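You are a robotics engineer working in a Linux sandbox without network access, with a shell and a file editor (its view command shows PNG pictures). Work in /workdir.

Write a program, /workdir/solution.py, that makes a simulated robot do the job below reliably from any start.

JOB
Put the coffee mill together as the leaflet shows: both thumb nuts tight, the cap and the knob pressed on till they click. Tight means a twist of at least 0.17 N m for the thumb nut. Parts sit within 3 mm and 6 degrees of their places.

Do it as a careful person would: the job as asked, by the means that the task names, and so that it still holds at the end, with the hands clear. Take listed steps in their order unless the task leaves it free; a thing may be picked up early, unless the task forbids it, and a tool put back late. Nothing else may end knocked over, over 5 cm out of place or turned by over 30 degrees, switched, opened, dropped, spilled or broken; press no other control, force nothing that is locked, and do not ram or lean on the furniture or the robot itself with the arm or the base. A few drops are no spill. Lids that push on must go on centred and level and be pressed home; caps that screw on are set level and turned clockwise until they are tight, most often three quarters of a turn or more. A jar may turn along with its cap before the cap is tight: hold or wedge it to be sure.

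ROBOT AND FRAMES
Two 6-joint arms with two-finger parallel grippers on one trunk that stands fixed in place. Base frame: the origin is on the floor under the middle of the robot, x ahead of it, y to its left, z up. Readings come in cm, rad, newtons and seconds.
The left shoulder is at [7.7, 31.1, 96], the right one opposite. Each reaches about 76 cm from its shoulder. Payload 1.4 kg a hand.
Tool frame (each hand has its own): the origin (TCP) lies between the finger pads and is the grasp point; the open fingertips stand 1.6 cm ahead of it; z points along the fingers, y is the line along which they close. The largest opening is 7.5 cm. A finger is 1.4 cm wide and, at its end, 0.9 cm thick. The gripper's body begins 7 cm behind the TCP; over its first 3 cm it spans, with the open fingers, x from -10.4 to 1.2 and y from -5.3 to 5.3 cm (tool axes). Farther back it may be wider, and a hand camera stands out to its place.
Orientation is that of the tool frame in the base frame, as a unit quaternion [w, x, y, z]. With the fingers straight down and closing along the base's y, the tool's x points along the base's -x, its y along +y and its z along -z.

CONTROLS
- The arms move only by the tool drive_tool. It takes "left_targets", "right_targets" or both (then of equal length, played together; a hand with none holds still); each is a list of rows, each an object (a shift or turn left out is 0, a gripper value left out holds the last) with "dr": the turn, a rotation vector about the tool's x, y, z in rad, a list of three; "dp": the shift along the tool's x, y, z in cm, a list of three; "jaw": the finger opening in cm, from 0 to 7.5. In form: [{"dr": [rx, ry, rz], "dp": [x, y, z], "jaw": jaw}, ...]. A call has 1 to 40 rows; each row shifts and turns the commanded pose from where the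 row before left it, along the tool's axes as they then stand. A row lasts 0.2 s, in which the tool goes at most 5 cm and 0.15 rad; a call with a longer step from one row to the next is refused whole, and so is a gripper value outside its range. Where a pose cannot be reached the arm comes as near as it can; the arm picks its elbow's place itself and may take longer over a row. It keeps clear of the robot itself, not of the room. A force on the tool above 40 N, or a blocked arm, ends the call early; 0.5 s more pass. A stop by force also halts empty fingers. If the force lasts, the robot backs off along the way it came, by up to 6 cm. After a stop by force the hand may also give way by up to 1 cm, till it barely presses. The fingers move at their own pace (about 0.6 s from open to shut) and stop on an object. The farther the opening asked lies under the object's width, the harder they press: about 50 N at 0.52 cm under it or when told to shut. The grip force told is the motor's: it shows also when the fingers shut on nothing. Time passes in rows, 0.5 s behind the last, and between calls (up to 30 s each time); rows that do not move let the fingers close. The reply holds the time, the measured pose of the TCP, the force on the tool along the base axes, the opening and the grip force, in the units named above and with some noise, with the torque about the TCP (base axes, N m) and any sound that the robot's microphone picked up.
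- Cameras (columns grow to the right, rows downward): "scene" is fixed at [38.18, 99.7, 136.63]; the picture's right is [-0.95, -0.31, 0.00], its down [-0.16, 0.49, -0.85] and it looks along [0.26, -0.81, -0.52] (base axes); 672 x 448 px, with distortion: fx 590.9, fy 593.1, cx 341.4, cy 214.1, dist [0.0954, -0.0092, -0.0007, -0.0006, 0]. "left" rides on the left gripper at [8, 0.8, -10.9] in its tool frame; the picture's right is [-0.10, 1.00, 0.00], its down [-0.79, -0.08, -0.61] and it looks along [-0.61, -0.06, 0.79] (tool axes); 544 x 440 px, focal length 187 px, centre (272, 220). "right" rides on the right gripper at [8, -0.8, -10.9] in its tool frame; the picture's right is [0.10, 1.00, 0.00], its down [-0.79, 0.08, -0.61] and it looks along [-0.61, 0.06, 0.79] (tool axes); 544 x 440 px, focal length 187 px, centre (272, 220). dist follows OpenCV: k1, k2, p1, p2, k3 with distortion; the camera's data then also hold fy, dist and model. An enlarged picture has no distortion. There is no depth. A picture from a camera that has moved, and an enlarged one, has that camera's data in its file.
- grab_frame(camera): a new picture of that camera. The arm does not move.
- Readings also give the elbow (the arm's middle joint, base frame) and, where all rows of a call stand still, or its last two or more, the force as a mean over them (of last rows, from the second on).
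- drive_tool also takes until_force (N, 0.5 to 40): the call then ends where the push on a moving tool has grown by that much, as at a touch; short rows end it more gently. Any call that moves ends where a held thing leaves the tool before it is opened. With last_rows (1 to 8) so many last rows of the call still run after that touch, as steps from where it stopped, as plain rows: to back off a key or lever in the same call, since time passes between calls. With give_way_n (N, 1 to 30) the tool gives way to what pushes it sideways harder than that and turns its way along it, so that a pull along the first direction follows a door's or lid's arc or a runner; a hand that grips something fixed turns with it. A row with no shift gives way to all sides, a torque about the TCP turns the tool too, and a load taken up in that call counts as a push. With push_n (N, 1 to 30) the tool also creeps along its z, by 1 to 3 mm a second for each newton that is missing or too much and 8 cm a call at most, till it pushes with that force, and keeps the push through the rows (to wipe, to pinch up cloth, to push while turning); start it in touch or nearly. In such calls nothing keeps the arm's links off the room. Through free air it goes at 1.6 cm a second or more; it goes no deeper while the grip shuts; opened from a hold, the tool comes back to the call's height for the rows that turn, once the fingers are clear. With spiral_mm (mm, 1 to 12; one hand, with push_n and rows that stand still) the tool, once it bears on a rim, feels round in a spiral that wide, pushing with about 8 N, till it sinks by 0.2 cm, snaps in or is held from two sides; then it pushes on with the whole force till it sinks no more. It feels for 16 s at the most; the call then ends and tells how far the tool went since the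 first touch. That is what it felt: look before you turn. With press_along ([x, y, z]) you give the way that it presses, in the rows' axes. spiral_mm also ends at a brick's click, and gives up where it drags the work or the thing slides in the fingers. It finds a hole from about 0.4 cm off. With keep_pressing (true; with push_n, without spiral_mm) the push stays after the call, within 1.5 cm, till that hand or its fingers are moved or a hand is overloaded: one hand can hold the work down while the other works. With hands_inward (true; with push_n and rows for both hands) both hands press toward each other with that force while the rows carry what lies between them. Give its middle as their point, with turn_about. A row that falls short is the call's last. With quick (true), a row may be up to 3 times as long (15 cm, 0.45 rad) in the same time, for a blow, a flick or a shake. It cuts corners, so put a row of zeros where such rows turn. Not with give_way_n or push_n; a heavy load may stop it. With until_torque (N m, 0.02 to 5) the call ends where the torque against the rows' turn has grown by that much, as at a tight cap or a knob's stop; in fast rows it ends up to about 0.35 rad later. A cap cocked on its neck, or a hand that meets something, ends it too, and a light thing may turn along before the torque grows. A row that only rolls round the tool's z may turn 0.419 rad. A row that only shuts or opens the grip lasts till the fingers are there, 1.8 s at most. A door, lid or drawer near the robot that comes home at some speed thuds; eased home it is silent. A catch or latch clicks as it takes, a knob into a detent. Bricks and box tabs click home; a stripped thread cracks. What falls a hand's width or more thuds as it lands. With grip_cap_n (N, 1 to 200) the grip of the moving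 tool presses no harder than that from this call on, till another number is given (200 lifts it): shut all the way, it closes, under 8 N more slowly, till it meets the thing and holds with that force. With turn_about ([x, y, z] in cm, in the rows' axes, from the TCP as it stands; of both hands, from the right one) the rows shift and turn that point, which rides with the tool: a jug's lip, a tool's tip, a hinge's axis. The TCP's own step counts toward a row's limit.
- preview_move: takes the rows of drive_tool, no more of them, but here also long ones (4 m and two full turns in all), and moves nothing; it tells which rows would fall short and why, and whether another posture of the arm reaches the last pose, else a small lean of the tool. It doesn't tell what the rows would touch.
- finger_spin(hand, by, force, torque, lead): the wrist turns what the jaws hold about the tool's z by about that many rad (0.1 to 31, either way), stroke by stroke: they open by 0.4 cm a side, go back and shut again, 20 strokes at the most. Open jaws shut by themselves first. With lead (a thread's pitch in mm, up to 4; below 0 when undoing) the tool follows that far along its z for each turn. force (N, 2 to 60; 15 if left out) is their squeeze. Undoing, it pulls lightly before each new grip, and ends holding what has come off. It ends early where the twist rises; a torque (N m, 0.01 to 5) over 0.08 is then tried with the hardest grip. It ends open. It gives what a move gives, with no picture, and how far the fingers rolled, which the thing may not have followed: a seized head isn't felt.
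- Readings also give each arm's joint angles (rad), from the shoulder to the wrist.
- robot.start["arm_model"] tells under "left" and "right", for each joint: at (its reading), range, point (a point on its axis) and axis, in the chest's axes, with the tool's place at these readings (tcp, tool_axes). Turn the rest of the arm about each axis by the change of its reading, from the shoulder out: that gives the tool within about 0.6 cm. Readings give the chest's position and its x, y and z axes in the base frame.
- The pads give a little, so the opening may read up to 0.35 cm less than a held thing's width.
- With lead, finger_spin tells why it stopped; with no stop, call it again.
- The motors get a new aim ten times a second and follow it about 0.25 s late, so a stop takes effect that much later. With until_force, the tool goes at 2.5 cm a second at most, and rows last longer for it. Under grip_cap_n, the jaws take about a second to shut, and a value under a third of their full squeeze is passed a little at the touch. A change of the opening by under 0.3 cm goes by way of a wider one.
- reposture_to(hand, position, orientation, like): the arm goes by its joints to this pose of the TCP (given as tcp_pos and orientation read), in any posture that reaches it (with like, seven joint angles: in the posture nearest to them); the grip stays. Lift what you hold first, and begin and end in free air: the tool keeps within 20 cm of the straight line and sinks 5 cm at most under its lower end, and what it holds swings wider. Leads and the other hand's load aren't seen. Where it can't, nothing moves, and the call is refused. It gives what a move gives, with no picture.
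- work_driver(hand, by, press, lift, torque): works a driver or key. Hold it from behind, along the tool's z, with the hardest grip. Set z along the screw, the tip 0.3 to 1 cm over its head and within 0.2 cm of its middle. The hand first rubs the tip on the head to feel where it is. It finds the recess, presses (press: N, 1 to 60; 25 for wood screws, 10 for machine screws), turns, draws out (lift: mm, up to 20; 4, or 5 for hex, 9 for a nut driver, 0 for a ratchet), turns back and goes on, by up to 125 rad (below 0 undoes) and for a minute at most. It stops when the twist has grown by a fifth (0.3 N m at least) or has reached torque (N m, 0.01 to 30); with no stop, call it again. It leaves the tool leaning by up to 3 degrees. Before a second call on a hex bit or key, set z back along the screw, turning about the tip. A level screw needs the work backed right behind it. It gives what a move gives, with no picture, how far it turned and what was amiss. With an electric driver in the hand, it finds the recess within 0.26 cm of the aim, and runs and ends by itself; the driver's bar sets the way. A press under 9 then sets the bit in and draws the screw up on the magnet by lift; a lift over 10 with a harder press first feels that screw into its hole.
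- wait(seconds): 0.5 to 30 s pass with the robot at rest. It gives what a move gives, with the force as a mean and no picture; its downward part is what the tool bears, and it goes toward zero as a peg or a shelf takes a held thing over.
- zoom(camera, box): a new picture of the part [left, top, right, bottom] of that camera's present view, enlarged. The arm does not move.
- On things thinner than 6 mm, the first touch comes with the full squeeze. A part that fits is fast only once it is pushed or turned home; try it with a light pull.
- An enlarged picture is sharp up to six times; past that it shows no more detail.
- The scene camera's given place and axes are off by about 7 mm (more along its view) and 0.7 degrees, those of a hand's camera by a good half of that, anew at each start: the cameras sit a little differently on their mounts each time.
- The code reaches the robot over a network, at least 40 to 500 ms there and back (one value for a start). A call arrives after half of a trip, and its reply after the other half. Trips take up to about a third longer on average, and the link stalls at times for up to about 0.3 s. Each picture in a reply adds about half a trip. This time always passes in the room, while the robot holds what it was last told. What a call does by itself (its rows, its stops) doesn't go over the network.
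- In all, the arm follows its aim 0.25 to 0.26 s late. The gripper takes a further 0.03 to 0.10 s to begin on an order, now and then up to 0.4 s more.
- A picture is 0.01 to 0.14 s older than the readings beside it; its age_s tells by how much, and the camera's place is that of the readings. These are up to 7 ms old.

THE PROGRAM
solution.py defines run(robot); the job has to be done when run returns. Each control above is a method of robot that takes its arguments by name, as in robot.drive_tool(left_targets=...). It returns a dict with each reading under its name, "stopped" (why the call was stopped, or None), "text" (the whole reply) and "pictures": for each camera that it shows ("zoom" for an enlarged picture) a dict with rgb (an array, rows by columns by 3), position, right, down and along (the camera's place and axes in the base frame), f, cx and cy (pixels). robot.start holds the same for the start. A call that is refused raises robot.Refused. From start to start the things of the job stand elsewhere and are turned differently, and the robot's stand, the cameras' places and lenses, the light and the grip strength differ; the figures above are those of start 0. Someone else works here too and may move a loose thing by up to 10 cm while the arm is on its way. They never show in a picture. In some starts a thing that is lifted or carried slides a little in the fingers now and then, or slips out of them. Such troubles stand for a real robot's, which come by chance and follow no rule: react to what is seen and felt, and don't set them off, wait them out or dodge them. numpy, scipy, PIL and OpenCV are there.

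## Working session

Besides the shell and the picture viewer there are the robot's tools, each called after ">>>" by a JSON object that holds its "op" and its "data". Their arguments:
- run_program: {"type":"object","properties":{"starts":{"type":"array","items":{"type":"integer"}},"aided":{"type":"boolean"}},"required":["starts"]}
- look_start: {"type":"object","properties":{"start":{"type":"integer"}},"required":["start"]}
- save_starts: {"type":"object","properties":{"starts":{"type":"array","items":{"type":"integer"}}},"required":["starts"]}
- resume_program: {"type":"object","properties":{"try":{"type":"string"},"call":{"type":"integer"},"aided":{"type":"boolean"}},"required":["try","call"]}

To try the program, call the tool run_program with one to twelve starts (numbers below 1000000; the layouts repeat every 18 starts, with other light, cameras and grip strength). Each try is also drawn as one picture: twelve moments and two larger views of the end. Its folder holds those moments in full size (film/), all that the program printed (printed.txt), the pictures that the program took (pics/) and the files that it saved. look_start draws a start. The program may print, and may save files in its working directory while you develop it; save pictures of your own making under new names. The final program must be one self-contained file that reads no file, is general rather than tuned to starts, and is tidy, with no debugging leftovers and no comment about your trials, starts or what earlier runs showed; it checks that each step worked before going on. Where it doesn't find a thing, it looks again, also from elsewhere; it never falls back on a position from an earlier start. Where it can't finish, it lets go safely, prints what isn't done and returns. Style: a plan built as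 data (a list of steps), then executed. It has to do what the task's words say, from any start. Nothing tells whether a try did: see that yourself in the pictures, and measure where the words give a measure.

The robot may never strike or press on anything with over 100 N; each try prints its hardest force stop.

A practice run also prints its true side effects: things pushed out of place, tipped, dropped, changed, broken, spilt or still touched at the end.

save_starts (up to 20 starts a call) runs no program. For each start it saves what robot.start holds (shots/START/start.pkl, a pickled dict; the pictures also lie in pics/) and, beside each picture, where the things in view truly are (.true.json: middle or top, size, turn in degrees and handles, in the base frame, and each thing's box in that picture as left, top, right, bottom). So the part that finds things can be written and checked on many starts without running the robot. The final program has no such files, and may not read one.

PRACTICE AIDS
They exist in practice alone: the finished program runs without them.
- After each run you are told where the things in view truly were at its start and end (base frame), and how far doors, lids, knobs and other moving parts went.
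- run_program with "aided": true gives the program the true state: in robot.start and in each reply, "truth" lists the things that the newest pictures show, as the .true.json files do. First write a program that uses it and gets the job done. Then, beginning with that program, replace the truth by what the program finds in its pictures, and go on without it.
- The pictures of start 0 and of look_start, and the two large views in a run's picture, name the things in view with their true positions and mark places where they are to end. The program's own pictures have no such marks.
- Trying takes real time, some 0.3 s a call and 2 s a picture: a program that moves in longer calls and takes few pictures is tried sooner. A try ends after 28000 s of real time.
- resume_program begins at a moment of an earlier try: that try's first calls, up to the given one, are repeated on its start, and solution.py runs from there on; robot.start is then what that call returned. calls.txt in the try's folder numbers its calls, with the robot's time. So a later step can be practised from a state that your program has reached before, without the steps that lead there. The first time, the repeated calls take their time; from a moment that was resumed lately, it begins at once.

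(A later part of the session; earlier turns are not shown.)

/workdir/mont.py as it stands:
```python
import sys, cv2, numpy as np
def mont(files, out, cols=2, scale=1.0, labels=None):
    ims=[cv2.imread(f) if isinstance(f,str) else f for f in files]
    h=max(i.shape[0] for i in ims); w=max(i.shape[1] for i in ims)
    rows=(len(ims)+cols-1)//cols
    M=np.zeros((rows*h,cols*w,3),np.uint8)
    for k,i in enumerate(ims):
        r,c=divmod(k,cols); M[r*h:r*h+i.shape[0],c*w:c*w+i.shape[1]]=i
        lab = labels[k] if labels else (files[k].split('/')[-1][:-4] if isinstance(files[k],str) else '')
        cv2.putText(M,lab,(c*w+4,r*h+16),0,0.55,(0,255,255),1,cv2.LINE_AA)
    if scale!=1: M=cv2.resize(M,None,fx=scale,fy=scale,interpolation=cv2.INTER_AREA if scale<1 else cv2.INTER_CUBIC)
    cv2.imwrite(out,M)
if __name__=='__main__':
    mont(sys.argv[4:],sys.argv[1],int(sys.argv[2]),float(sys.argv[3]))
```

View /workdir/pics/a.png

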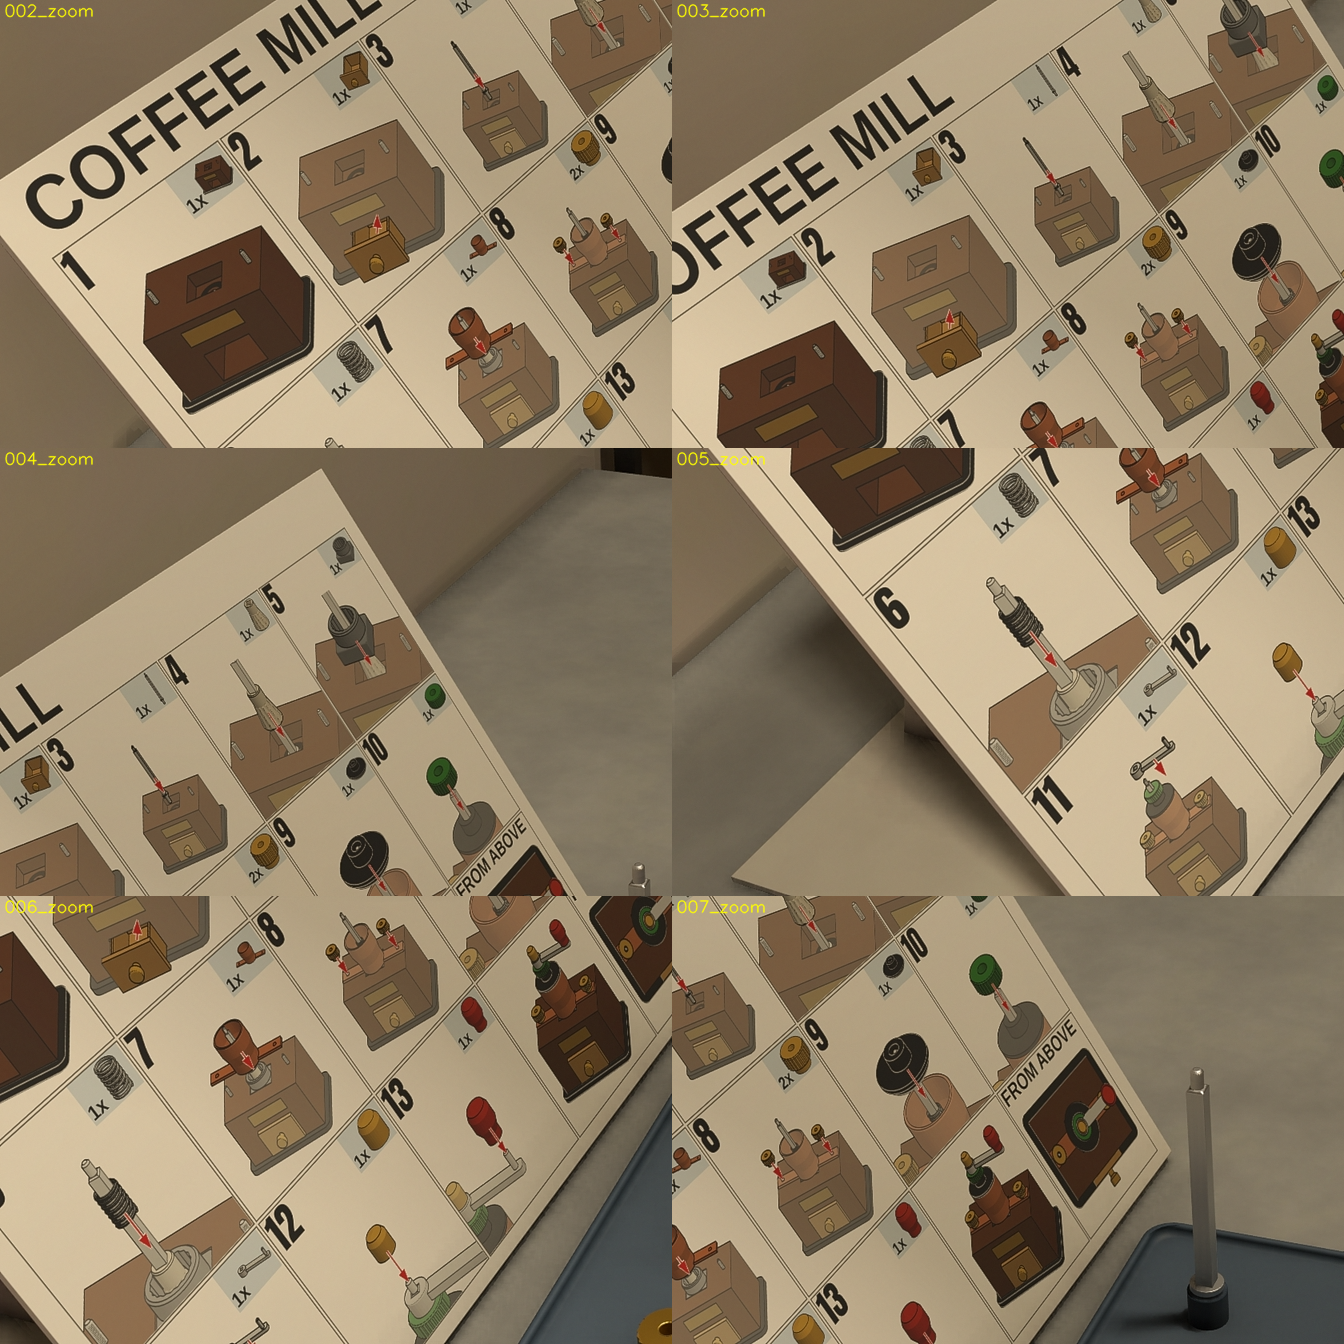

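View /workdir/pics/b.png

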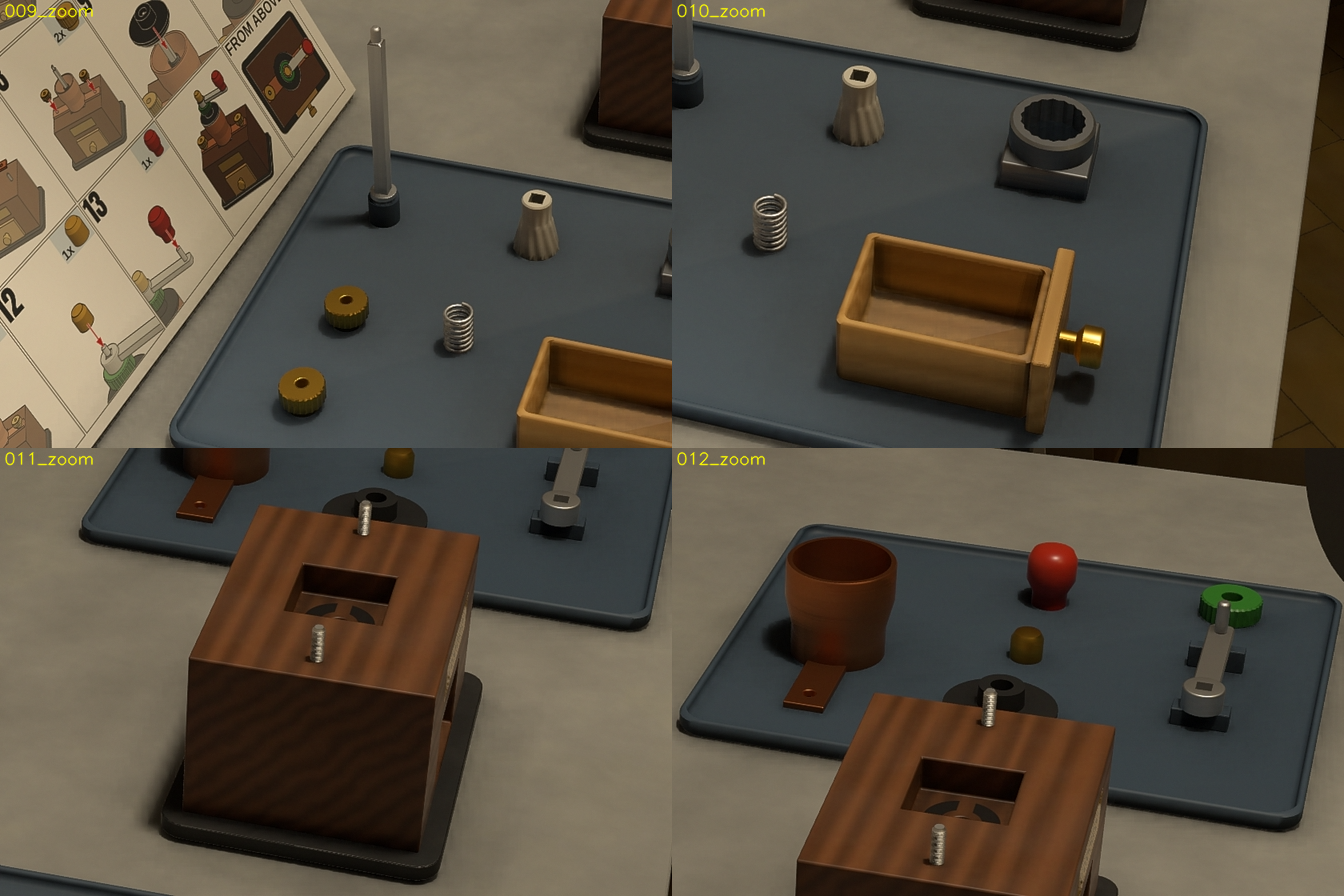

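```bash
cd /workdir; python - <<'EOF'
from mont import mont
mont([f'shots/{i}/pics/000_scene.png' for i in range(9)],'pics/a.png',3,0.9,[str(i) for i in range(9)])
mont([f'shots/{i}/pics/000_scene.png' for i in range(9,18)],'pics/b.png',3,0.9,[str(i) for i in range(9,18)])
import pickle, json, numpy as np
for i in range(18):
    s=pickle.load(open(f'shots/{i}/start.pkl','rb'))
    th={}
    for c in ['scene','left','right']:
        k=0
        for t in json.load(open(f'shots/{i}/pics/000_{c}.true.json'))['things']:
            n=t['name']
            th[(n,tuple(t['centre']))]=t
    p=s['pictures']['scene']
    print(i,'cam',p['position'],p['along'],round(p['f']),s['left_tcp_pos'],s['right_tcp_pos'],s['chest position'])
    print('   ','; '.join(f"{n.split()[-1] if 'burr' not in n else n.split()[0]} {c[0]},{c[1]},{c[2]} {t.get('yaw')}" for (n,c),t in sorted(th.items())))
EOF
```

```text
0 cam [ 38.18  99.7  136.63] [ 0.2635 -0.8132 -0.5189] 591 [26.18, 46.42, 99.66] [26.3, -45.97, 102.41] [-0.01, -0.02, 96.01]
    hopper 63.6,-16.3,77.2 -91.0; burr 55.8,38.1,75.1 -88.0; mill 51.6,11.5,79.6 -89.0; spring 59.3,40.2,75.7 -88.0; cone 57.6,31.1,76.3 -88.0; knob 53.5,-25.7,76.3 -91.0; duster 47.4,62.4,74.7 None; cup 48.3,44.3,76.6 -88.0; cover 53.7,-11.2,75.5 -91.0; crank 43.6,-17.5,76.8 -91.0; spindle 67.1,31.5,81.4 -88.0; ring 47.6,30.8,76.0 -88.0; ring 43.5,-27.2,75.1 -91.0; cap 53.6,-18.7,75.3 -91.0; nut 65.6,46.9,75.3 -88.0; nut 65.8,40.4,75.3 -88.0
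1 cam [ 16.83  94.56 109.65] [ 0.4176 -0.8742 -0.2475] 583 [25.48, 47.29, 99.85] [26.93, -44.99, 99.65] [-0.0, -0.02, 95.99]
    hopper 64.0,-13.4,77.2 -84.0; burr 53.9,40.1,75.1 -88.0; mill 54.9,15.1,79.6 -83.0; spring 57.3,42.2,75.7 -88.0; cone 55.7,33.2,76.3 -88.0; knob 55.0,-23.9,76.3 -84.0; duster 47.4,62.4,74.7 None; cup 46.3,46.3,76.6 -88.0; cover 53.5,-9.4,75.5 -84.0; crank 44.2,-16.9,76.8 -84.0; spindle 65.2,33.5,81.4 -88.0; ring 45.7,32.7,76.0 -88.0; ring 45.2,-26.6,75.1 -84.0; cap 54.3,-16.9,75.3 -84.0; nut 63.6,49.0,75.3 -88.0; nut 63.8,42.5,75.3 -88.0
2 cam [ -9.93  94.91 113.93] [ 0.6197 -0.7444 -0.2489] 535 [25.84, 46.95, 99.87] [26.82, -45.85, 99.76] [-0.01, -0.01, 96.01]
    hopper 60.1,-15.5,77.2 -90.0; burr 50.8,38.6,75.1 -91.0; mill 51.9,13.8,79.6 -100.0; spring 54.3,40.5,75.7 -91.0; cone 52.1,31.6,76.3 -91.0; knob 50.1,-25.1,76.3 -90.0; duster 42.4,62.4,74.7 None; cup 43.6,45.3,76.6 -91.0; cover 50.1,-10.6,75.5 -90.0; crank 40.1,-17.1,76.8 -90.0; spindle 61.6,31.3,81.4 -91.0; ring 42.1,31.8,76.0 -91.0; ring 40.1,-26.8,75.1 -90.0; cap 50.1,-18.1,75.3 -90.0; nut 60.8,40.4,75.3 -91.0; nut 61.0,46.9,75.3 -91.0
3 cam [  8.25 137.79 123.92] [ 0.3637 -0.8884 -0.2801] 611 [25.88, 46.19, 99.52] [30.11, -13.65, 99.97] [0.0, -0.01, 95.98]
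    hopper 64.4,-13.8,77.2 -87.0; mill 53.0,9.3,79.6 -89.0; spring 57.1,40.2,75.7 -85.0; cone 55.9,31.1,76.3 -85.0; knob 54.8,-23.7,76.3 -87.0; tray 54.5,-16.2,74.9 -87.0; duster 47.4,62.4,74.7 None; cup 45.9,43.7,76.6 -85.0; cover 54.2,-9.2,75.5 -87.0; crank 44.5,-16.2,76.8 -87.0; spindle 65.4,31.9,81.4 -85.0; ring 46.0,30.2,76.0 -85.0; ring 44.9,-25.9,75.1 -87.0; cap 54.5,-16.7,75.3 -87.0; nut 63.0,47.3,75.3 -85.0; nut 63.6,40.8,75.3 -85.0
4 cam [ 39.61 -93.91 122.04] [ 0.1131  0.9347 -0.3371] 611 [26.11, 46.74, 99.7] [26.45, -45.73, 102.94] [-0.0, 0.0, 96.0]
    hopper 59.8,-13.0,77.2 -87.0; burr 49.0,37.6,75.1 -85.0; mill 52.1,9.3,79.6 -81.0; spring 52.3,39.9,75.7 -85.0; cone 51.1,30.8,76.3 -85.0; knob 50.4,-23.0,76.3 -87.0; duster 42.4,62.4,74.7 None; cup 41.0,43.4,76.6 -85.0; cover 49.6,-8.5,75.5 -87.0; crank 40.0,-15.6,76.8 -87.0; spindle 60.6,31.7,81.4 -85.0; ring 41.1,29.9,76.0 -85.0; ring 40.5,-25.3,75.1 -87.0; cap 50.0,-16.0,75.3 -87.0; nut 58.1,47.0,75.3 -85.0; nut 58.7,40.5,75.3 -85.0
5 cam [  9.45 104.58 113.72] [ 0.4321 -0.8588 -0.2754] 578 [25.76, 47.09, 99.78] [29.76, -14.93, 99.95] [-0.02, -0.01, 96.01]
    hopper 58.0,-12.1,77.2 -88.0; mill 52.2,11.8,79.6 -94.0; spring 51.8,37.4,75.7 -90.0; cone 49.8,28.4,76.3 -90.0; knob 48.4,-22.0,76.3 -88.0; tray 48.1,-14.5,74.9 -88.0; duster 42.4,62.4,74.7 None; cup 41.0,41.9,76.6 -90.0; cover 47.8,-7.5,75.5 -88.0; crank 38.1,-14.4,76.8 -88.0; spindle 59.3,28.3,81.4 -90.0; ring 39.8,28.4,76.0 -90.0; ring 38.5,-24.1,75.1 -88.0; cap 48.1,-15.0,75.3 -88.0; nut 58.3,37.3,75.3 -90.0; nut 58.4,43.8,75.3 -90.0
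6 cam [ -7.14  81.61 122.52] [ 0.6734 -0.649  -0.3541] 611 [27.61, 44.33, 99.91] [24.71, -47.97, 99.76] [0.0, 0.01, 96.0]
    hopper 64.4,-20.1,77.2 -85.0; burr 53.5,34.7,75.1 -91.0; mill 54.9,4.8,79.6 -117.0; spring 57.0,36.7,75.7 -91.0; cone 54.9,27.7,76.3 -91.0; knob 55.3,-30.5,76.3 -85.0; duster 47.4,57.4,74.7 None; cup 46.3,41.3,76.6 -91.0; cover 54.0,-16.0,75.5 -85.0; crank 44.7,-23.4,76.8 -85.0; spindle 64.4,27.6,81.4 -91.0; ring 44.9,27.8,76.0 -91.0; ring 45.5,-33.1,75.1 -85.0; cap 54.7,-23.5,75.3 -85.0; nut 63.5,36.6,75.3 -91.0; nut 63.6,43.1,75.3 -91.0
7 cam [-41.24  99.2  142.83] [ 0.6594 -0.6356 -0.4015] 611 [27.29, 44.9, 99.73] [25.32, -47.34, 99.82] [-0.01, -0.01, 96.01]
    hopper 64.4,-20.8,77.2 -90.0; burr 53.2,34.5,75.1 -89.0; mill 55.1,9.2,79.6 -100.0; spring 56.7,36.5,75.7 -89.0; cone 54.8,27.5,76.3 -89.0; duster 47.4,57.4,74.7 None; cup 45.8,40.9,76.6 -89.0; cover 54.4,-15.9,75.5 -90.0; crank 44.4,-22.4,76.8 -90.0; spindle 64.3,27.6,81.4 -89.0; ring 44.8,27.4,76.0 -89.0; ring 44.4,-32.1,75.1 -90.0; cap 54.4,-23.4,75.3 -90.0; nut 63.2,36.6,75.3 -89.0; nut 63.2,43.1,75.3 -89.0
8 cam [ -8.97  81.26 123.53] [ 0.637  -0.6864 -0.3509] 518 [27.85, 44.51, 99.79] [29.63, -15.21, 99.95] [0.0, 0.01, 95.99]
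    hopper 63.6,-19.3,77.2 -89.0; mill 52.8,3.4,79.6 -98.0; spring 58.6,35.5,75.7 -81.0; cone 58.1,26.3,76.3 -81.0; knob 53.7,-28.9,76.3 -89.0; tray 53.6,-21.4,74.9 -89.0; duster 47.4,57.4,74.7 None; cup 47.2,38.2,76.6 -81.0; cover 53.5,-14.4,75.5 -89.0; crank 43.6,-21.0,76.8 -89.0; spindle 67.5,27.8,81.4 -81.0; ring 48.2,24.7,76.0 -81.0; ring 43.7,-30.7,75.1 -89.0; cap 53.6,-21.9,75.3 -89.0; nut 64.0,42.9,75.3 -81.0; nut 65.0,36.5,75.3 -81.0
9 cam [ 16.02  91.59 128.01] [ 0.382  -0.8042 -0.4553] 554 [30.05, 14.3, 102.25] [26.38, -45.87, 99.7] [-0.0, -0.02, 95.99]
    hopper 60.9,-16.4,77.2 -92.0; burr 50.6,38.8,75.1 -89.0; mill 51.3,11.3,79.6 -83.0; spring 54.1,40.9,75.7 -89.0; cone 52.3,31.9,76.3 -89.0; knob 50.5,-25.5,76.3 -92.0; tray 50.8,-18.0,74.9 -92.0; cup 43.2,45.2,76.6 -89.0; cover 51.1,-11.0,75.5 -92.0; crank 40.8,-17.1,76.8 -92.0; spindle 61.8,32.0,81.4 -89.0; ring 42.3,31.7,76.0 -89.0; ring 40.5,-26.8,75.1 -92.0; cap 50.8,-18.5,75.3 -92.0; nut 60.5,47.5,75.3 -89.0; nut 60.6,41.0,75.3 -89.0
10 cam [ 30.19 108.02 126.38] [ 0.266  -0.877  -0.4002] 611 [25.49, 47.18, 99.77] [30.89, -13.01, 100.03] [-0.01, 0.0, 96.0]
    hopper 62.7,-14.2,77.2 -93.0; mill 51.5,14.0,79.6 -78.0; spring 51.7,42.5,75.7 -89.0; cone 49.9,33.4,76.3 -89.0; knob 52.3,-23.2,76.3 -93.0; tray 52.6,-15.8,74.9 -93.0; duster 42.4,62.4,74.7 None; cup 40.8,46.7,76.6 -89.0; cover 53.0,-8.8,75.5 -93.0; crank 42.7,-14.8,76.8 -93.0; spindle 59.4,33.6,81.4 -89.0; ring 39.9,33.2,76.0 -89.0; ring 42.3,-24.5,75.1 -93.0; cap 52.6,-16.3,75.3 -93.0; nut 58.1,49.1,75.3 -89.0; nut 58.2,42.6,75.3 -89.0
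11 cam [ -1.85  94.28 109.88] [ 0.6355 -0.7281 -0.2569] 611 [25.6, 46.69, 99.58] [27.0, -45.75, 99.82] [-0.01, -0.01, 96.02]
    hopper 62.2,-15.5,77.2 -88.0; burr 49.2,38.9,75.1 -89.0; mill 52.1,14.8,79.6 -93.0; spring 52.7,41.0,75.7 -89.0; cone 50.8,32.0,76.3 -89.0; knob 52.4,-25.3,76.3 -88.0; duster 42.4,62.4,74.7 None; cup 41.8,45.4,76.6 -89.0; cover 52.0,-10.8,75.5 -88.0; crank 42.2,-17.6,76.8 -88.0; spindle 60.3,32.1,81.4 -89.0; ring 40.8,31.9,76.0 -89.0; ring 42.5,-27.3,75.1 -88.0; cap 52.2,-18.3,75.3 -88.0; nut 59.1,47.5,75.3 -89.0; nut 59.2,41.0,75.3 -89.0
12 cam [ -1.14 136.18 119.84] [ 0.4225 -0.8684 -0.2596] 611 [24.34, 48.41, 99.91] [27.83, -43.74, 99.7] [0.0, -0.0, 96.01]
    hopper 62.1,-11.1,77.2 -95.0; burr 50.9,43.7,75.1 -91.0; mill 51.2,16.5,79.6 -72.0; spring 54.4,45.6,75.7 -91.0; cone 52.3,36.7,76.3 -91.0; knob 51.3,-19.7,76.3 -95.0; duster 42.4,67.4,74.7 None; cup 43.6,50.3,76.6 -91.0; cover 52.6,-5.3,75.5 -95.0; crank 42.1,-10.9,76.8 -95.0; spindle 61.8,36.5,81.4 -91.0; ring 42.3,36.8,76.0 -91.0; ring 41.2,-20.6,75.1 -95.0; cap 51.9,-12.8,75.3 -95.0; nut 60.9,45.5,75.3 -91.0; nut 61.0,52.0,75.3 -91.0
13 cam [ -4.32 121.88 125.85] [ 0.4806 -0.8131 -0.3286] 611 [25.65, 46.68, 99.78] [26.86, -45.64, 99.8] [0.0, 0.0, 95.98]
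    hopper 60.2,-16.3,77.2 -92.0; burr 50.6,40.1,75.1 -90.0; mill 50.8,14.5,79.6 -90.0; spring 54.1,42.1,75.7 -90.0; cone 52.1,33.1,76.3 -90.0; knob 49.9,-25.5,76.3 -92.0; duster 42.4,62.4,74.7 None; cup 43.2,46.6,76.6 -90.0; cover 50.4,-11.0,75.5 -92.0; crank 40.2,-17.1,76.8 -92.0; spindle 61.6,33.1,81.4 -90.0; ring 42.1,33.0,76.0 -90.0; ring 39.8,-26.8,75.1 -92.0; cap 50.1,-18.5,75.3 -92.0; nut 60.5,48.6,75.3 -90.0; nut 60.6,42.1,75.3 -90.0
14 cam [ -8.16  88.87 109.19] [ 0.6954 -0.6835 -0.2219] 611 [27.36, 45.36, 99.98] [25.42, -47.31, 99.82] [0.0, -0.0, 96.0]
    hopper 66.7,-22.3,77.2 -106.0; burr 54.3,34.7,75.1 -94.0; mill 52.6,8.5,79.6 -91.0; spring 58.0,36.4,75.7 -94.0; cone 55.4,27.6,76.3 -94.0; knob 54.4,-28.6,76.3 -106.0; duster 47.4,57.4,74.7 None; cup 47.4,41.7,76.6 -94.0; cover 58.5,-14.7,75.5 -106.0; crank 47.1,-18.1,76.8 -106.0; spindle 64.8,27.0,81.4 -94.0; ring 45.4,28.3,76.0 -94.0; ring 44.3,-27.4,75.1 -106.0; cap 56.4,-21.9,75.3 -106.0; nut 64.4,36.0,75.3 -94.0; nut 64.9,42.5,75.3 -94.0
15 cam [  5.8   82.09 111.51] [ 0.5734 -0.7678 -0.2858] 611 [27.96, 44.01, 102.72] [24.56, -48.43, 100.03] [-0.01, 0.0, 95.99]
    hopper 64.4,-19.8,77.2 -81.0; burr 53.6,30.6,75.1 -92.0; mill 52.7,4.5,79.6 -80.0; spring 57.1,32.5,75.7 -92.0; cone 54.9,23.6,76.3 -92.0; knob 56.0,-30.7,76.3 -81.0; duster 47.4,57.4,74.7 None; cup 46.4,37.3,76.6 -92.0; cover 53.7,-16.4,75.5 -81.0; crank 44.9,-24.3,76.8 -81.0; spindle 64.3,23.3,81.4 -92.0; ring 44.9,23.9,76.0 -92.0; ring 46.3,-33.9,75.1 -81.0; cap 54.9,-23.8,75.3 -81.0; nut 63.6,32.3,75.3 -92.0; nut 63.8,38.8,75.3 -92.0
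16 cam [ 43.05 137.49 137.41] [ 0.122  -0.9193 -0.3741] 611 [28.16, 44.04, 99.81] [24.38, -48.46, 99.84] [0.02, 0.02, 96.01]
    hopper 63.6,-20.3,77.2 -84.0; burr 54.6,31.2,75.1 -81.0; mill 53.5,2.9,79.6 -91.0; spring 57.8,33.7,75.7 -81.0; cone 57.2,24.5,76.3 -81.0; knob 54.6,-30.7,76.3 -84.0; duster 47.4,57.4,74.7 None; cup 46.3,36.4,76.6 -81.0; cover 53.2,-16.3,75.5 -84.0; crank 43.9,-23.8,76.8 -84.0; spindle 66.6,26.0,81.4 -81.0; ring 47.4,22.9,76.0 -81.0; ring 44.8,-33.4,75.1 -84.0; cap 53.9,-23.8,75.3 -84.0; nut 63.2,41.1,75.3 -81.0; nut 64.2,34.7,75.3 -81.0
17 cam [ 18.42  98.57 112.94] [ 0.3456 -0.8899 -0.2978] 553 [23.6, 49.69, 99.82] [28.76, -42.91, 99.75] [-0.02, -0.0, 95.99]
    hopper 59.0,-8.1,77.2 -87.0; burr 48.6,44.8,75.1 -91.0; mill 50.2,20.1,79.6 -79.0; spring 52.1,46.8,75.7 -91.0; cone 50.0,37.8,76.3 -91.0; knob 49.6,-18.1,76.3 -87.0; duster 42.4,67.4,74.7 None; cup 41.3,51.4,76.6 -91.0; cover 48.8,-3.7,75.5 -87.0; crank 39.2,-10.7,76.8 -87.0; spindle 59.5,37.7,81.4 -91.0; ring 40.0,37.9,76.0 -91.0; ring 39.7,-20.4,75.1 -87.0; cap 49.2,-11.2,75.3 -87.0; nut 58.6,46.7,75.3 -91.0; nut 58.7,53.2,75.3 -91.0
```

View /workdir/pics/a.png

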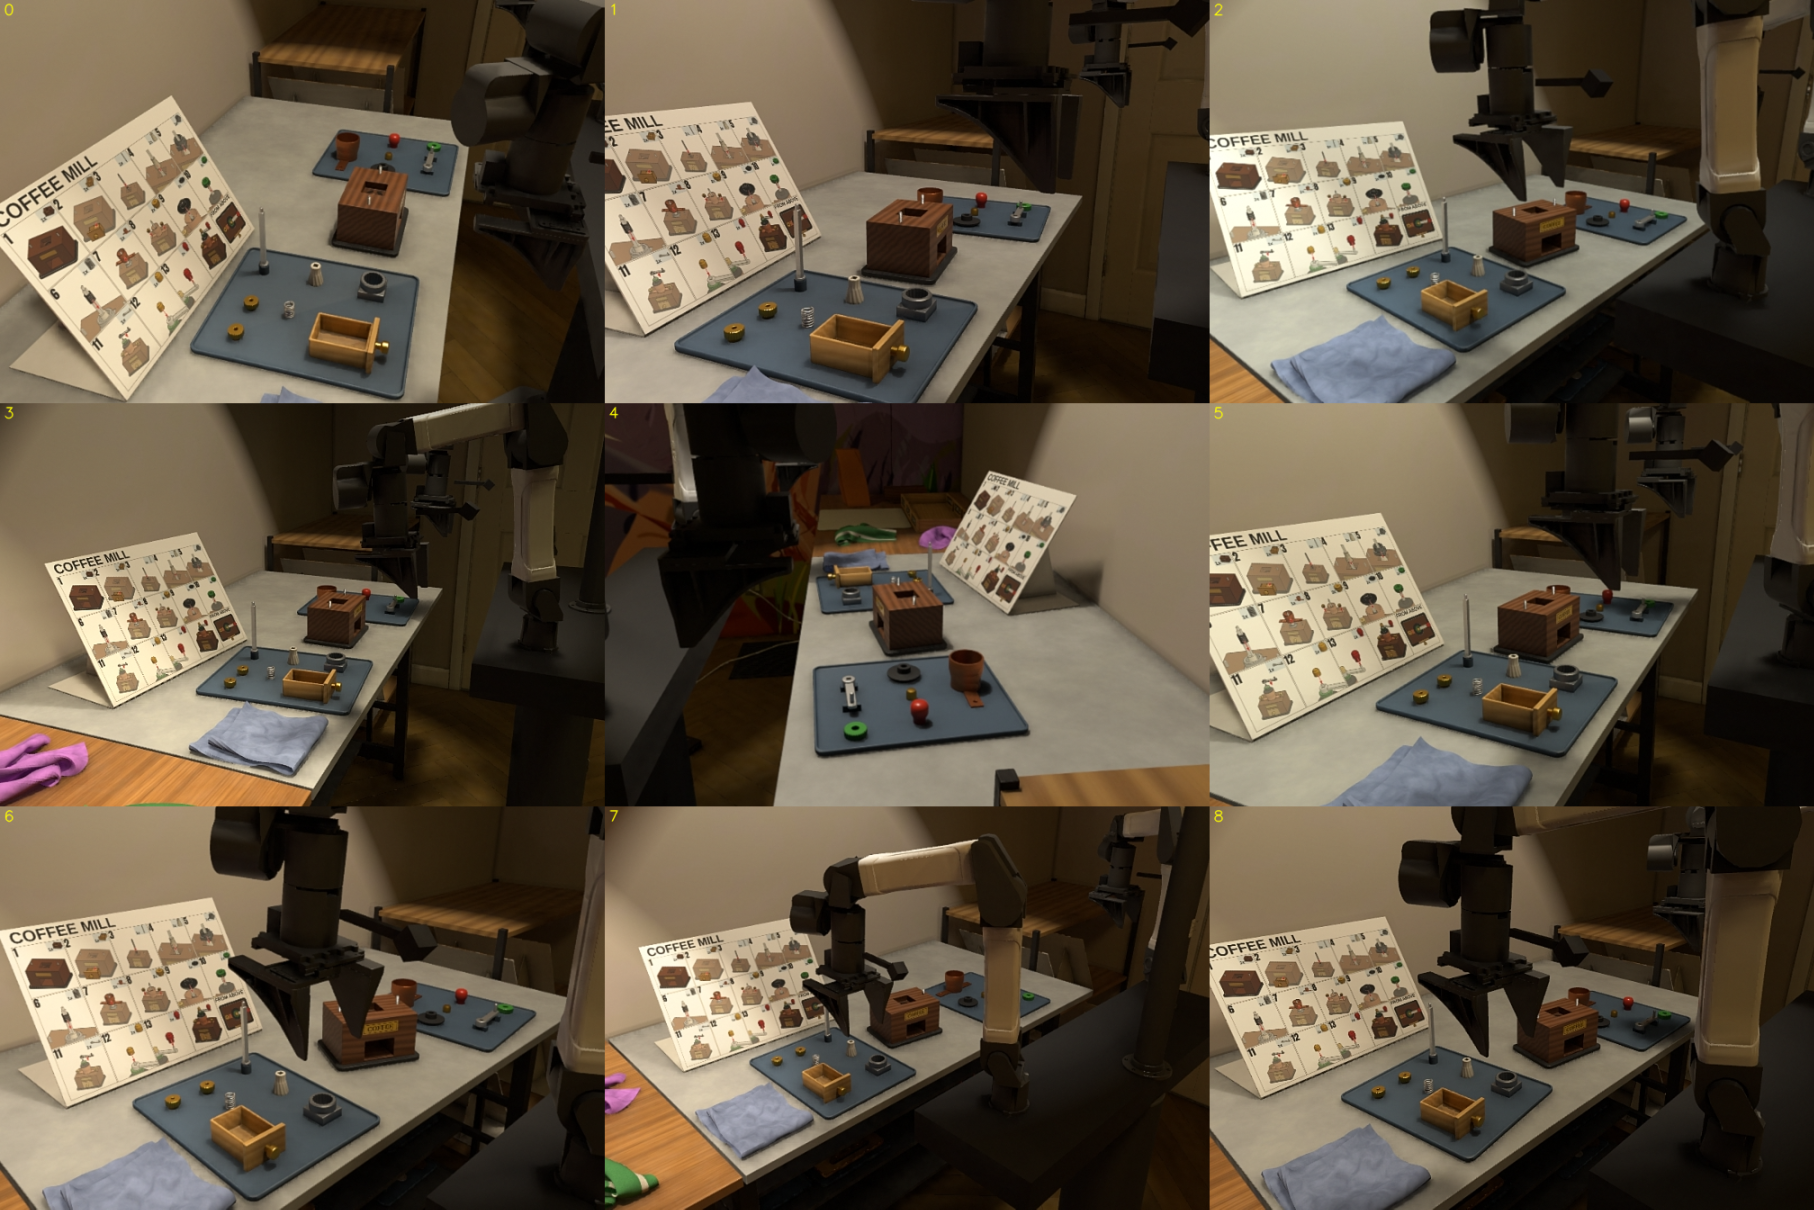

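View /workdir/pics/b.png

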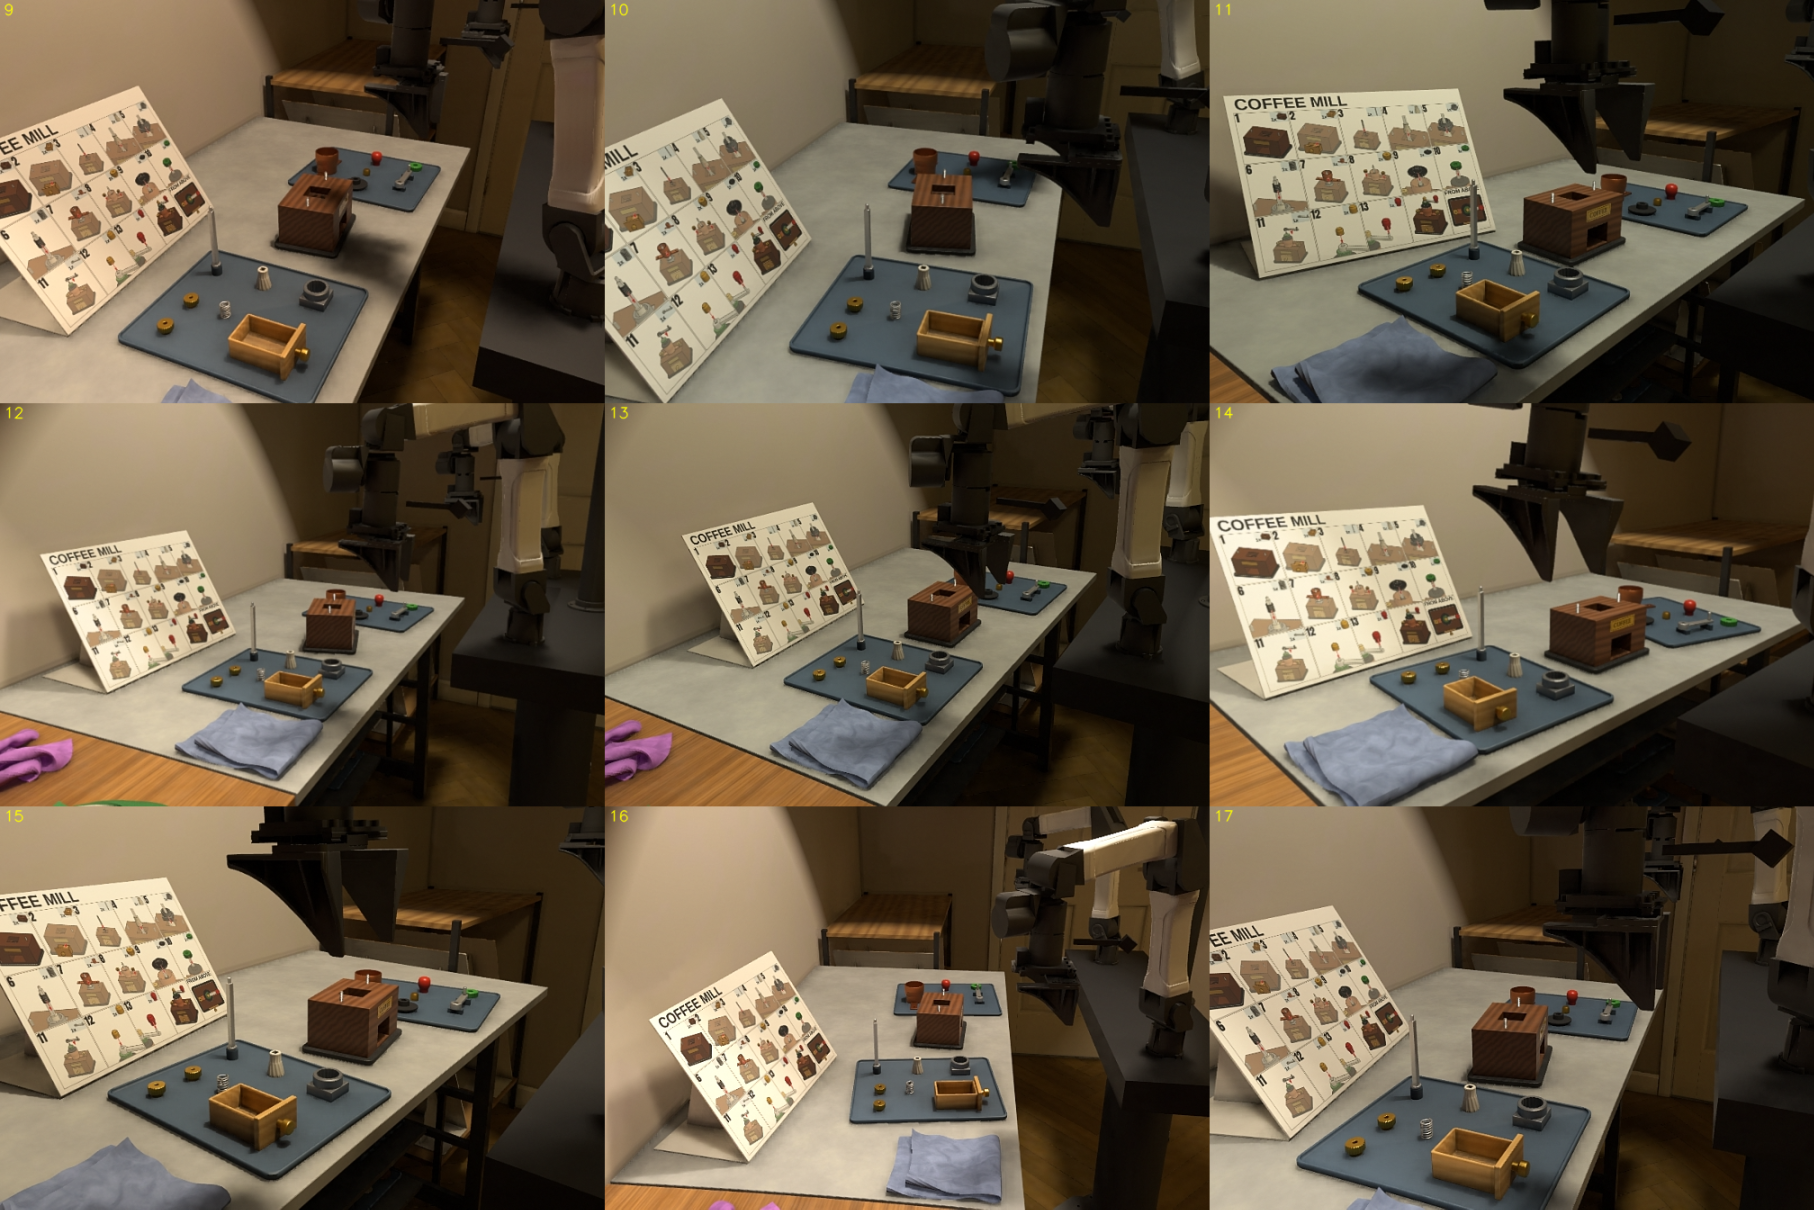

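```bash
cd /workdir; cat > solution.py <<'EOF'
import numpy as np, pickle, os, time, sys
from scipy.spatial.transform import Rotation as Rot
def quat_R(q): return Rot.from_quat([q[1],q[2],q[3],q[0]]).as_matrix()
def down(yaw): return Rot.from_euler('z',yaw,degrees=True).as_matrix()@np.diag([-1.,1,-1])
class Arm:
    def __init__(s,robot,h):
        s.r=robot; s.h=h; s.take(robot.start); s.cp=s.p.copy(); s.cR=s.R.copy()
    def take(s,r):
        s.p=np.array(r[s.h+'_tcp_pos'],float); s.R=quat_R(r[s.h+'_orientation']); s.last=r
    def go(s,p,R=None,step=3.0,hold=1,n=None,**kw):
        R=s.cR if R is None else R
        p=np.array(p,float)
        rv=Rot.from_matrix(s.cR.T@R).as_rotvec()
        n=n or max(1,int(np.ceil(max(np.linalg.norm(p-s.cp)/step,np.linalg.norm(rv)/0.12))))
        rows=[]; Rk=s.cR
        for k in range(n):
            rows.append(dict(dp=(Rk.T@(p-s.cp)/n).tolist(),dr=(rv/n).tolist())); Rk=Rk@Rot.from_rotvec(rv/n).as_matrix()
        rows+=[dict(dp=[0,0,0])]*hold
        t=time.time()
        r=s.r.drive_tool(**{s.h+'_targets':rows},**kw)
        s.cp=p; s.cR=R; s.take(r)
        print(s.h,'cmd',p.round(2),'err',(s.p-p).round(2),'rot',np.degrees(Rot.from_matrix(s.R@R.T).as_rotvec()).round(2),'F',r[s.h+'_wrist_force'],r['stopped'],r['clock'],list(r.get('pictures',{})),round(time.time()-t,2))
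        return r
def run(robot):
    print(os.getcwd(), os.listdir('.'), sys.path, os.cpu_count())
    L=Arm(robot,'left'); Rr=Arm(robot,'right')
    r=L.go([45,25,100],down(0)); print(r['text'])
    for i in range(3): L.go(L.cp)
    L.go([51.6,11.5,96])
    r=robot.grab_frame(camera='left'); print(r['text'], r.keys())
    robot.zoom(camera='left',box=[172,70,372,232])
    for d in [0.1]*8+[-0.1]*10: L.go(L.cp+[d,0,0])
    for d in [0.1]*8+[-0.1]*10: L.go(L.cp+[0,d,0])
    for d in [0.1]*8+[-0.1]*10: L.go(L.cp+[0,0,d])
    robot.grab_frame(camera='left')
    robot.zoom(camera='left',box=[172,70,372,232])
    L.go([42,11.5,90])
    robot.grab_frame(camera='left')
    L.go([42,11.5,100])
    L.go([54,38,95])
    robot.grab_frame(camera='left')
    Rr.go([52,-18,92],down(0))
    robot.grab_frame(camera='right')
    robot.grab_frame(camera='scene')
    print(robot.preview_move(left_targets=[dict(dp=[-30,0,0])]))
EOF
```

```text
(no output)
```

>>> {"op": "run_program", "data": {"starts": [0]}}

```text
start 0: the program ran to its end; ended at 76 s after 72 calls; force stops 0; side effects: none; picture: runs/003_start0/film.png
truly, at the start (base frame, cm): coffee mill middle [51.6, 11.5, 79.6], turned -89.0 degrees; grounds cup middle [48.3, 44.3, 76.6], turned -88.0 degrees; mill spindle middle [67.1, 31.5, 81.4], turned -88.0 degrees; cone burr middle [57.6, 31.1, 76.3], turned -88.0 degrees; coil spring middle [59.3, 40.2, 75.7], turned -88.0 degrees; ring burr middle [47.6, 30.8, 76.0], turned -88.0 degrees; bean hopper middle [63.6, -16.3, 77.2], turned -91.0 degrees; hopper cover middle [53.7, -11.2, 75.5], turned -91.0 degrees; setting ring middle [43.5, -27.2, 75.1], turned -91.0 degrees; mill crank middle [43.6, -17.5, 76.8], turned -91.0 degrees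; thumb nut middle [65.6, 46.9, 75.3], turned -88.0 degrees; thumb nut middle [65.8, 40.4, 75.3], turned -88.0 degrees; spindle cap middle [53.6, -18.7, 75.3], turned -91.0 degrees; crank knob middle [53.5, -25.7, 76.3], turned -91.0 degrees; duster middle [47.4, 62.4, 74.7]; burr tray middle [55.8, 38.1, 75.1], turned -88.0 degrees
truly, at the end (base frame, cm): coffee mill middle [51.6, 11.5, 79.6], turned -89.0 degrees; grounds cup middle [48.3, 44.3, 76.6], turned -88.0 degrees; mill spindle middle [67.1, 31.5, 81.4], turned -88.0 degrees; cone burr middle [57.6, 31.1, 76.3], turned -88.0 degrees; coil spring middle [59.3, 40.2, 75.7], turned -88.0 degrees; ring burr middle [47.6, 30.8, 76.0], turned -88.0 degrees; bean hopper middle [63.6, -16.3, 77.2], turned -91.0 degrees; hopper cover middle [53.7, -11.2, 75.5], turned -91.0 degrees; setting ring middle [43.5, -27.2, 75.1], turned -91.0 degrees; mill crank middle [43.6, -17.5, 76.8], turned -91.0 degrees; thumb nut middle [65.6, 46.9, 75.3], turned -88.0 degrees; thumb nut middle [65.8, 40.4, 75.3], turned -88.0 degrees; spindle cap middle [53.6, -18.7, 75.3], turned -91.0 degrees; crank knob middle [53.5, -25.7, 76.3], turned -91.0 degrees; crank tray middle [53.6, -18.2, 74.9], turned -91.0 degrees; burr tray middle [55.8, 38.1, 75.1], turned -88.0 degrees
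cmd [51.4 11.3 96.4] err [-7.73 12.76  1.77] rot [-0.34 -0.11 -0.23] F [-1.4, -0.5, -0.7] None 50.1 [] 1.75
left cmd [51.4 11.3 96.5] err [-7.73 12.75  1.67] rot [-0.34 -0.11 -0.34] F [-0.5, 0.1, -0.8] None 51.2 [] 0.98
left cmd [51.4 11.3 96.6] err [-7.81 12.73  1.61] rot [-0.23  0.   -0.23] F [-0.8, -0.6, -0.7] None 52.3 [] 1.01
left cmd [51.4 11.3 96.7] err [-7.8  12.75  1.52] rot [-0.11 -0.11  0.11] F [0.6, 1.1, 0.2] None 53.3 [] 0.96
left cmd [51.4 11.3 96.8] err [-7.8  12.76  1.43] rot [-0.11 -0.11  0.11] F [0.0, 0.0, -0.6] None 54.4 [] 1.02
left cmd [51.4 11.3 96.7] err [-7.8  12.72  1.53] rot [-0.11 -0.11  0.23] F [0.5, 0.0, -0.1] None 55.5 [] 1.53
left cmd [51.4 11.3 96.6] err [-7.8  12.72  1.64] rot [-0.11 -0.11  0.23] F [0.7, 0.4, -0.2] None 56.5 [] 1.23
left cmd [51.4 11.3 96.5] err [-7.8  12.69  1.74] rot [-0.11 -0.11  0.23] F [0.4, 0.9, -0.5] None 57.6 [] 1.18
left cmd [51.4 11.3 96.4] err [-7.81 12.68  1.84] rot [-0.11 -0.11  0.23] F [0.3, 0.0, -1.3] None 58.7 [] 1.02
left cmd [51.4 11.3 96.3] err [-7.8  12.71  1.95] rot [-0.11 -0.11  0.23] F [-0.5, -0.3, 0.0] None 59.7 [] 1.05
left cmd [51.4 11.3 96.2] err [-7.8  12.68  2.05] rot [-0.11 -0.11  0.23] F [1.1, 0.8, -0.1] None 60.8 [] 1.94
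left cmd [51.4 11.3 96.1] err [-7.8  12.71  2.14] rot [-0.11 -0.11  0.23] F [0.8, -0.7, -0.1] None 61.9 [] 0.95
left cmd [51.4 11.3 96. ] err [-7.74 12.72  2.2 ] rot [-0.23 -0.23  0.23] F [1.1, -0.3, 1.0] None 62.9 [] 1.27
left cmd [51.4 11.3 95.9] err [-7.79 12.71  2.1 ] rot [-0.11  0.    0.23] F [-0.1, -0.4, 0.3] None 64.0 [] 0.95
left cmd [51.4 11.3 95.8] err [-7.7  12.64  2.13] rot [-0.23 -0.23  0.23] F [1.2, -0.4, 0.3] None 65.1 [] 1.24
left cmd [42.  11.5 90. ] err [-7.34 12.68  1.89] rot [-0.23  0.    0.11] F [1.3, -0.4, 0.0] None 67.3 [] 1.67
left cmd [ 42.   11.5 100. ] err [-7.77 12.66  1.86] rot [-0.23 -0.23  0.11] F [-0.2, 0.5, -1.6] None 69.2 [] 1.67
left cmd [54. 38. 95.] err [-11.65   4.51   3.62] rot [ 0.57 -0.8   0.46] F [-1.7, -0.4, -0.8] None 71.5 [] 2.13
right cmd [ 52. -18.  92.] err [-2.97 -3.32  1.53] rot [ 0.46 -1.95 -0.11] F [-4.0, -0.7, -1.3] None 75.0 [] 3.47
{'stopped': None, 'text': 'left hand would fall short: row 1 (row 1: joint 4 at its end (1 is at the shoulder); short by 29.7 cm and 0.0 rad; no clear posture reaches the last pose from here)', 'left hand would fall short': 'row 1 (row 1: joint 4 at its end (1 is at the shoulder); short by 29.7 cm and 0.0 rad; no clear posture reaches the last pose from here)', 'pictures': {}}
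```

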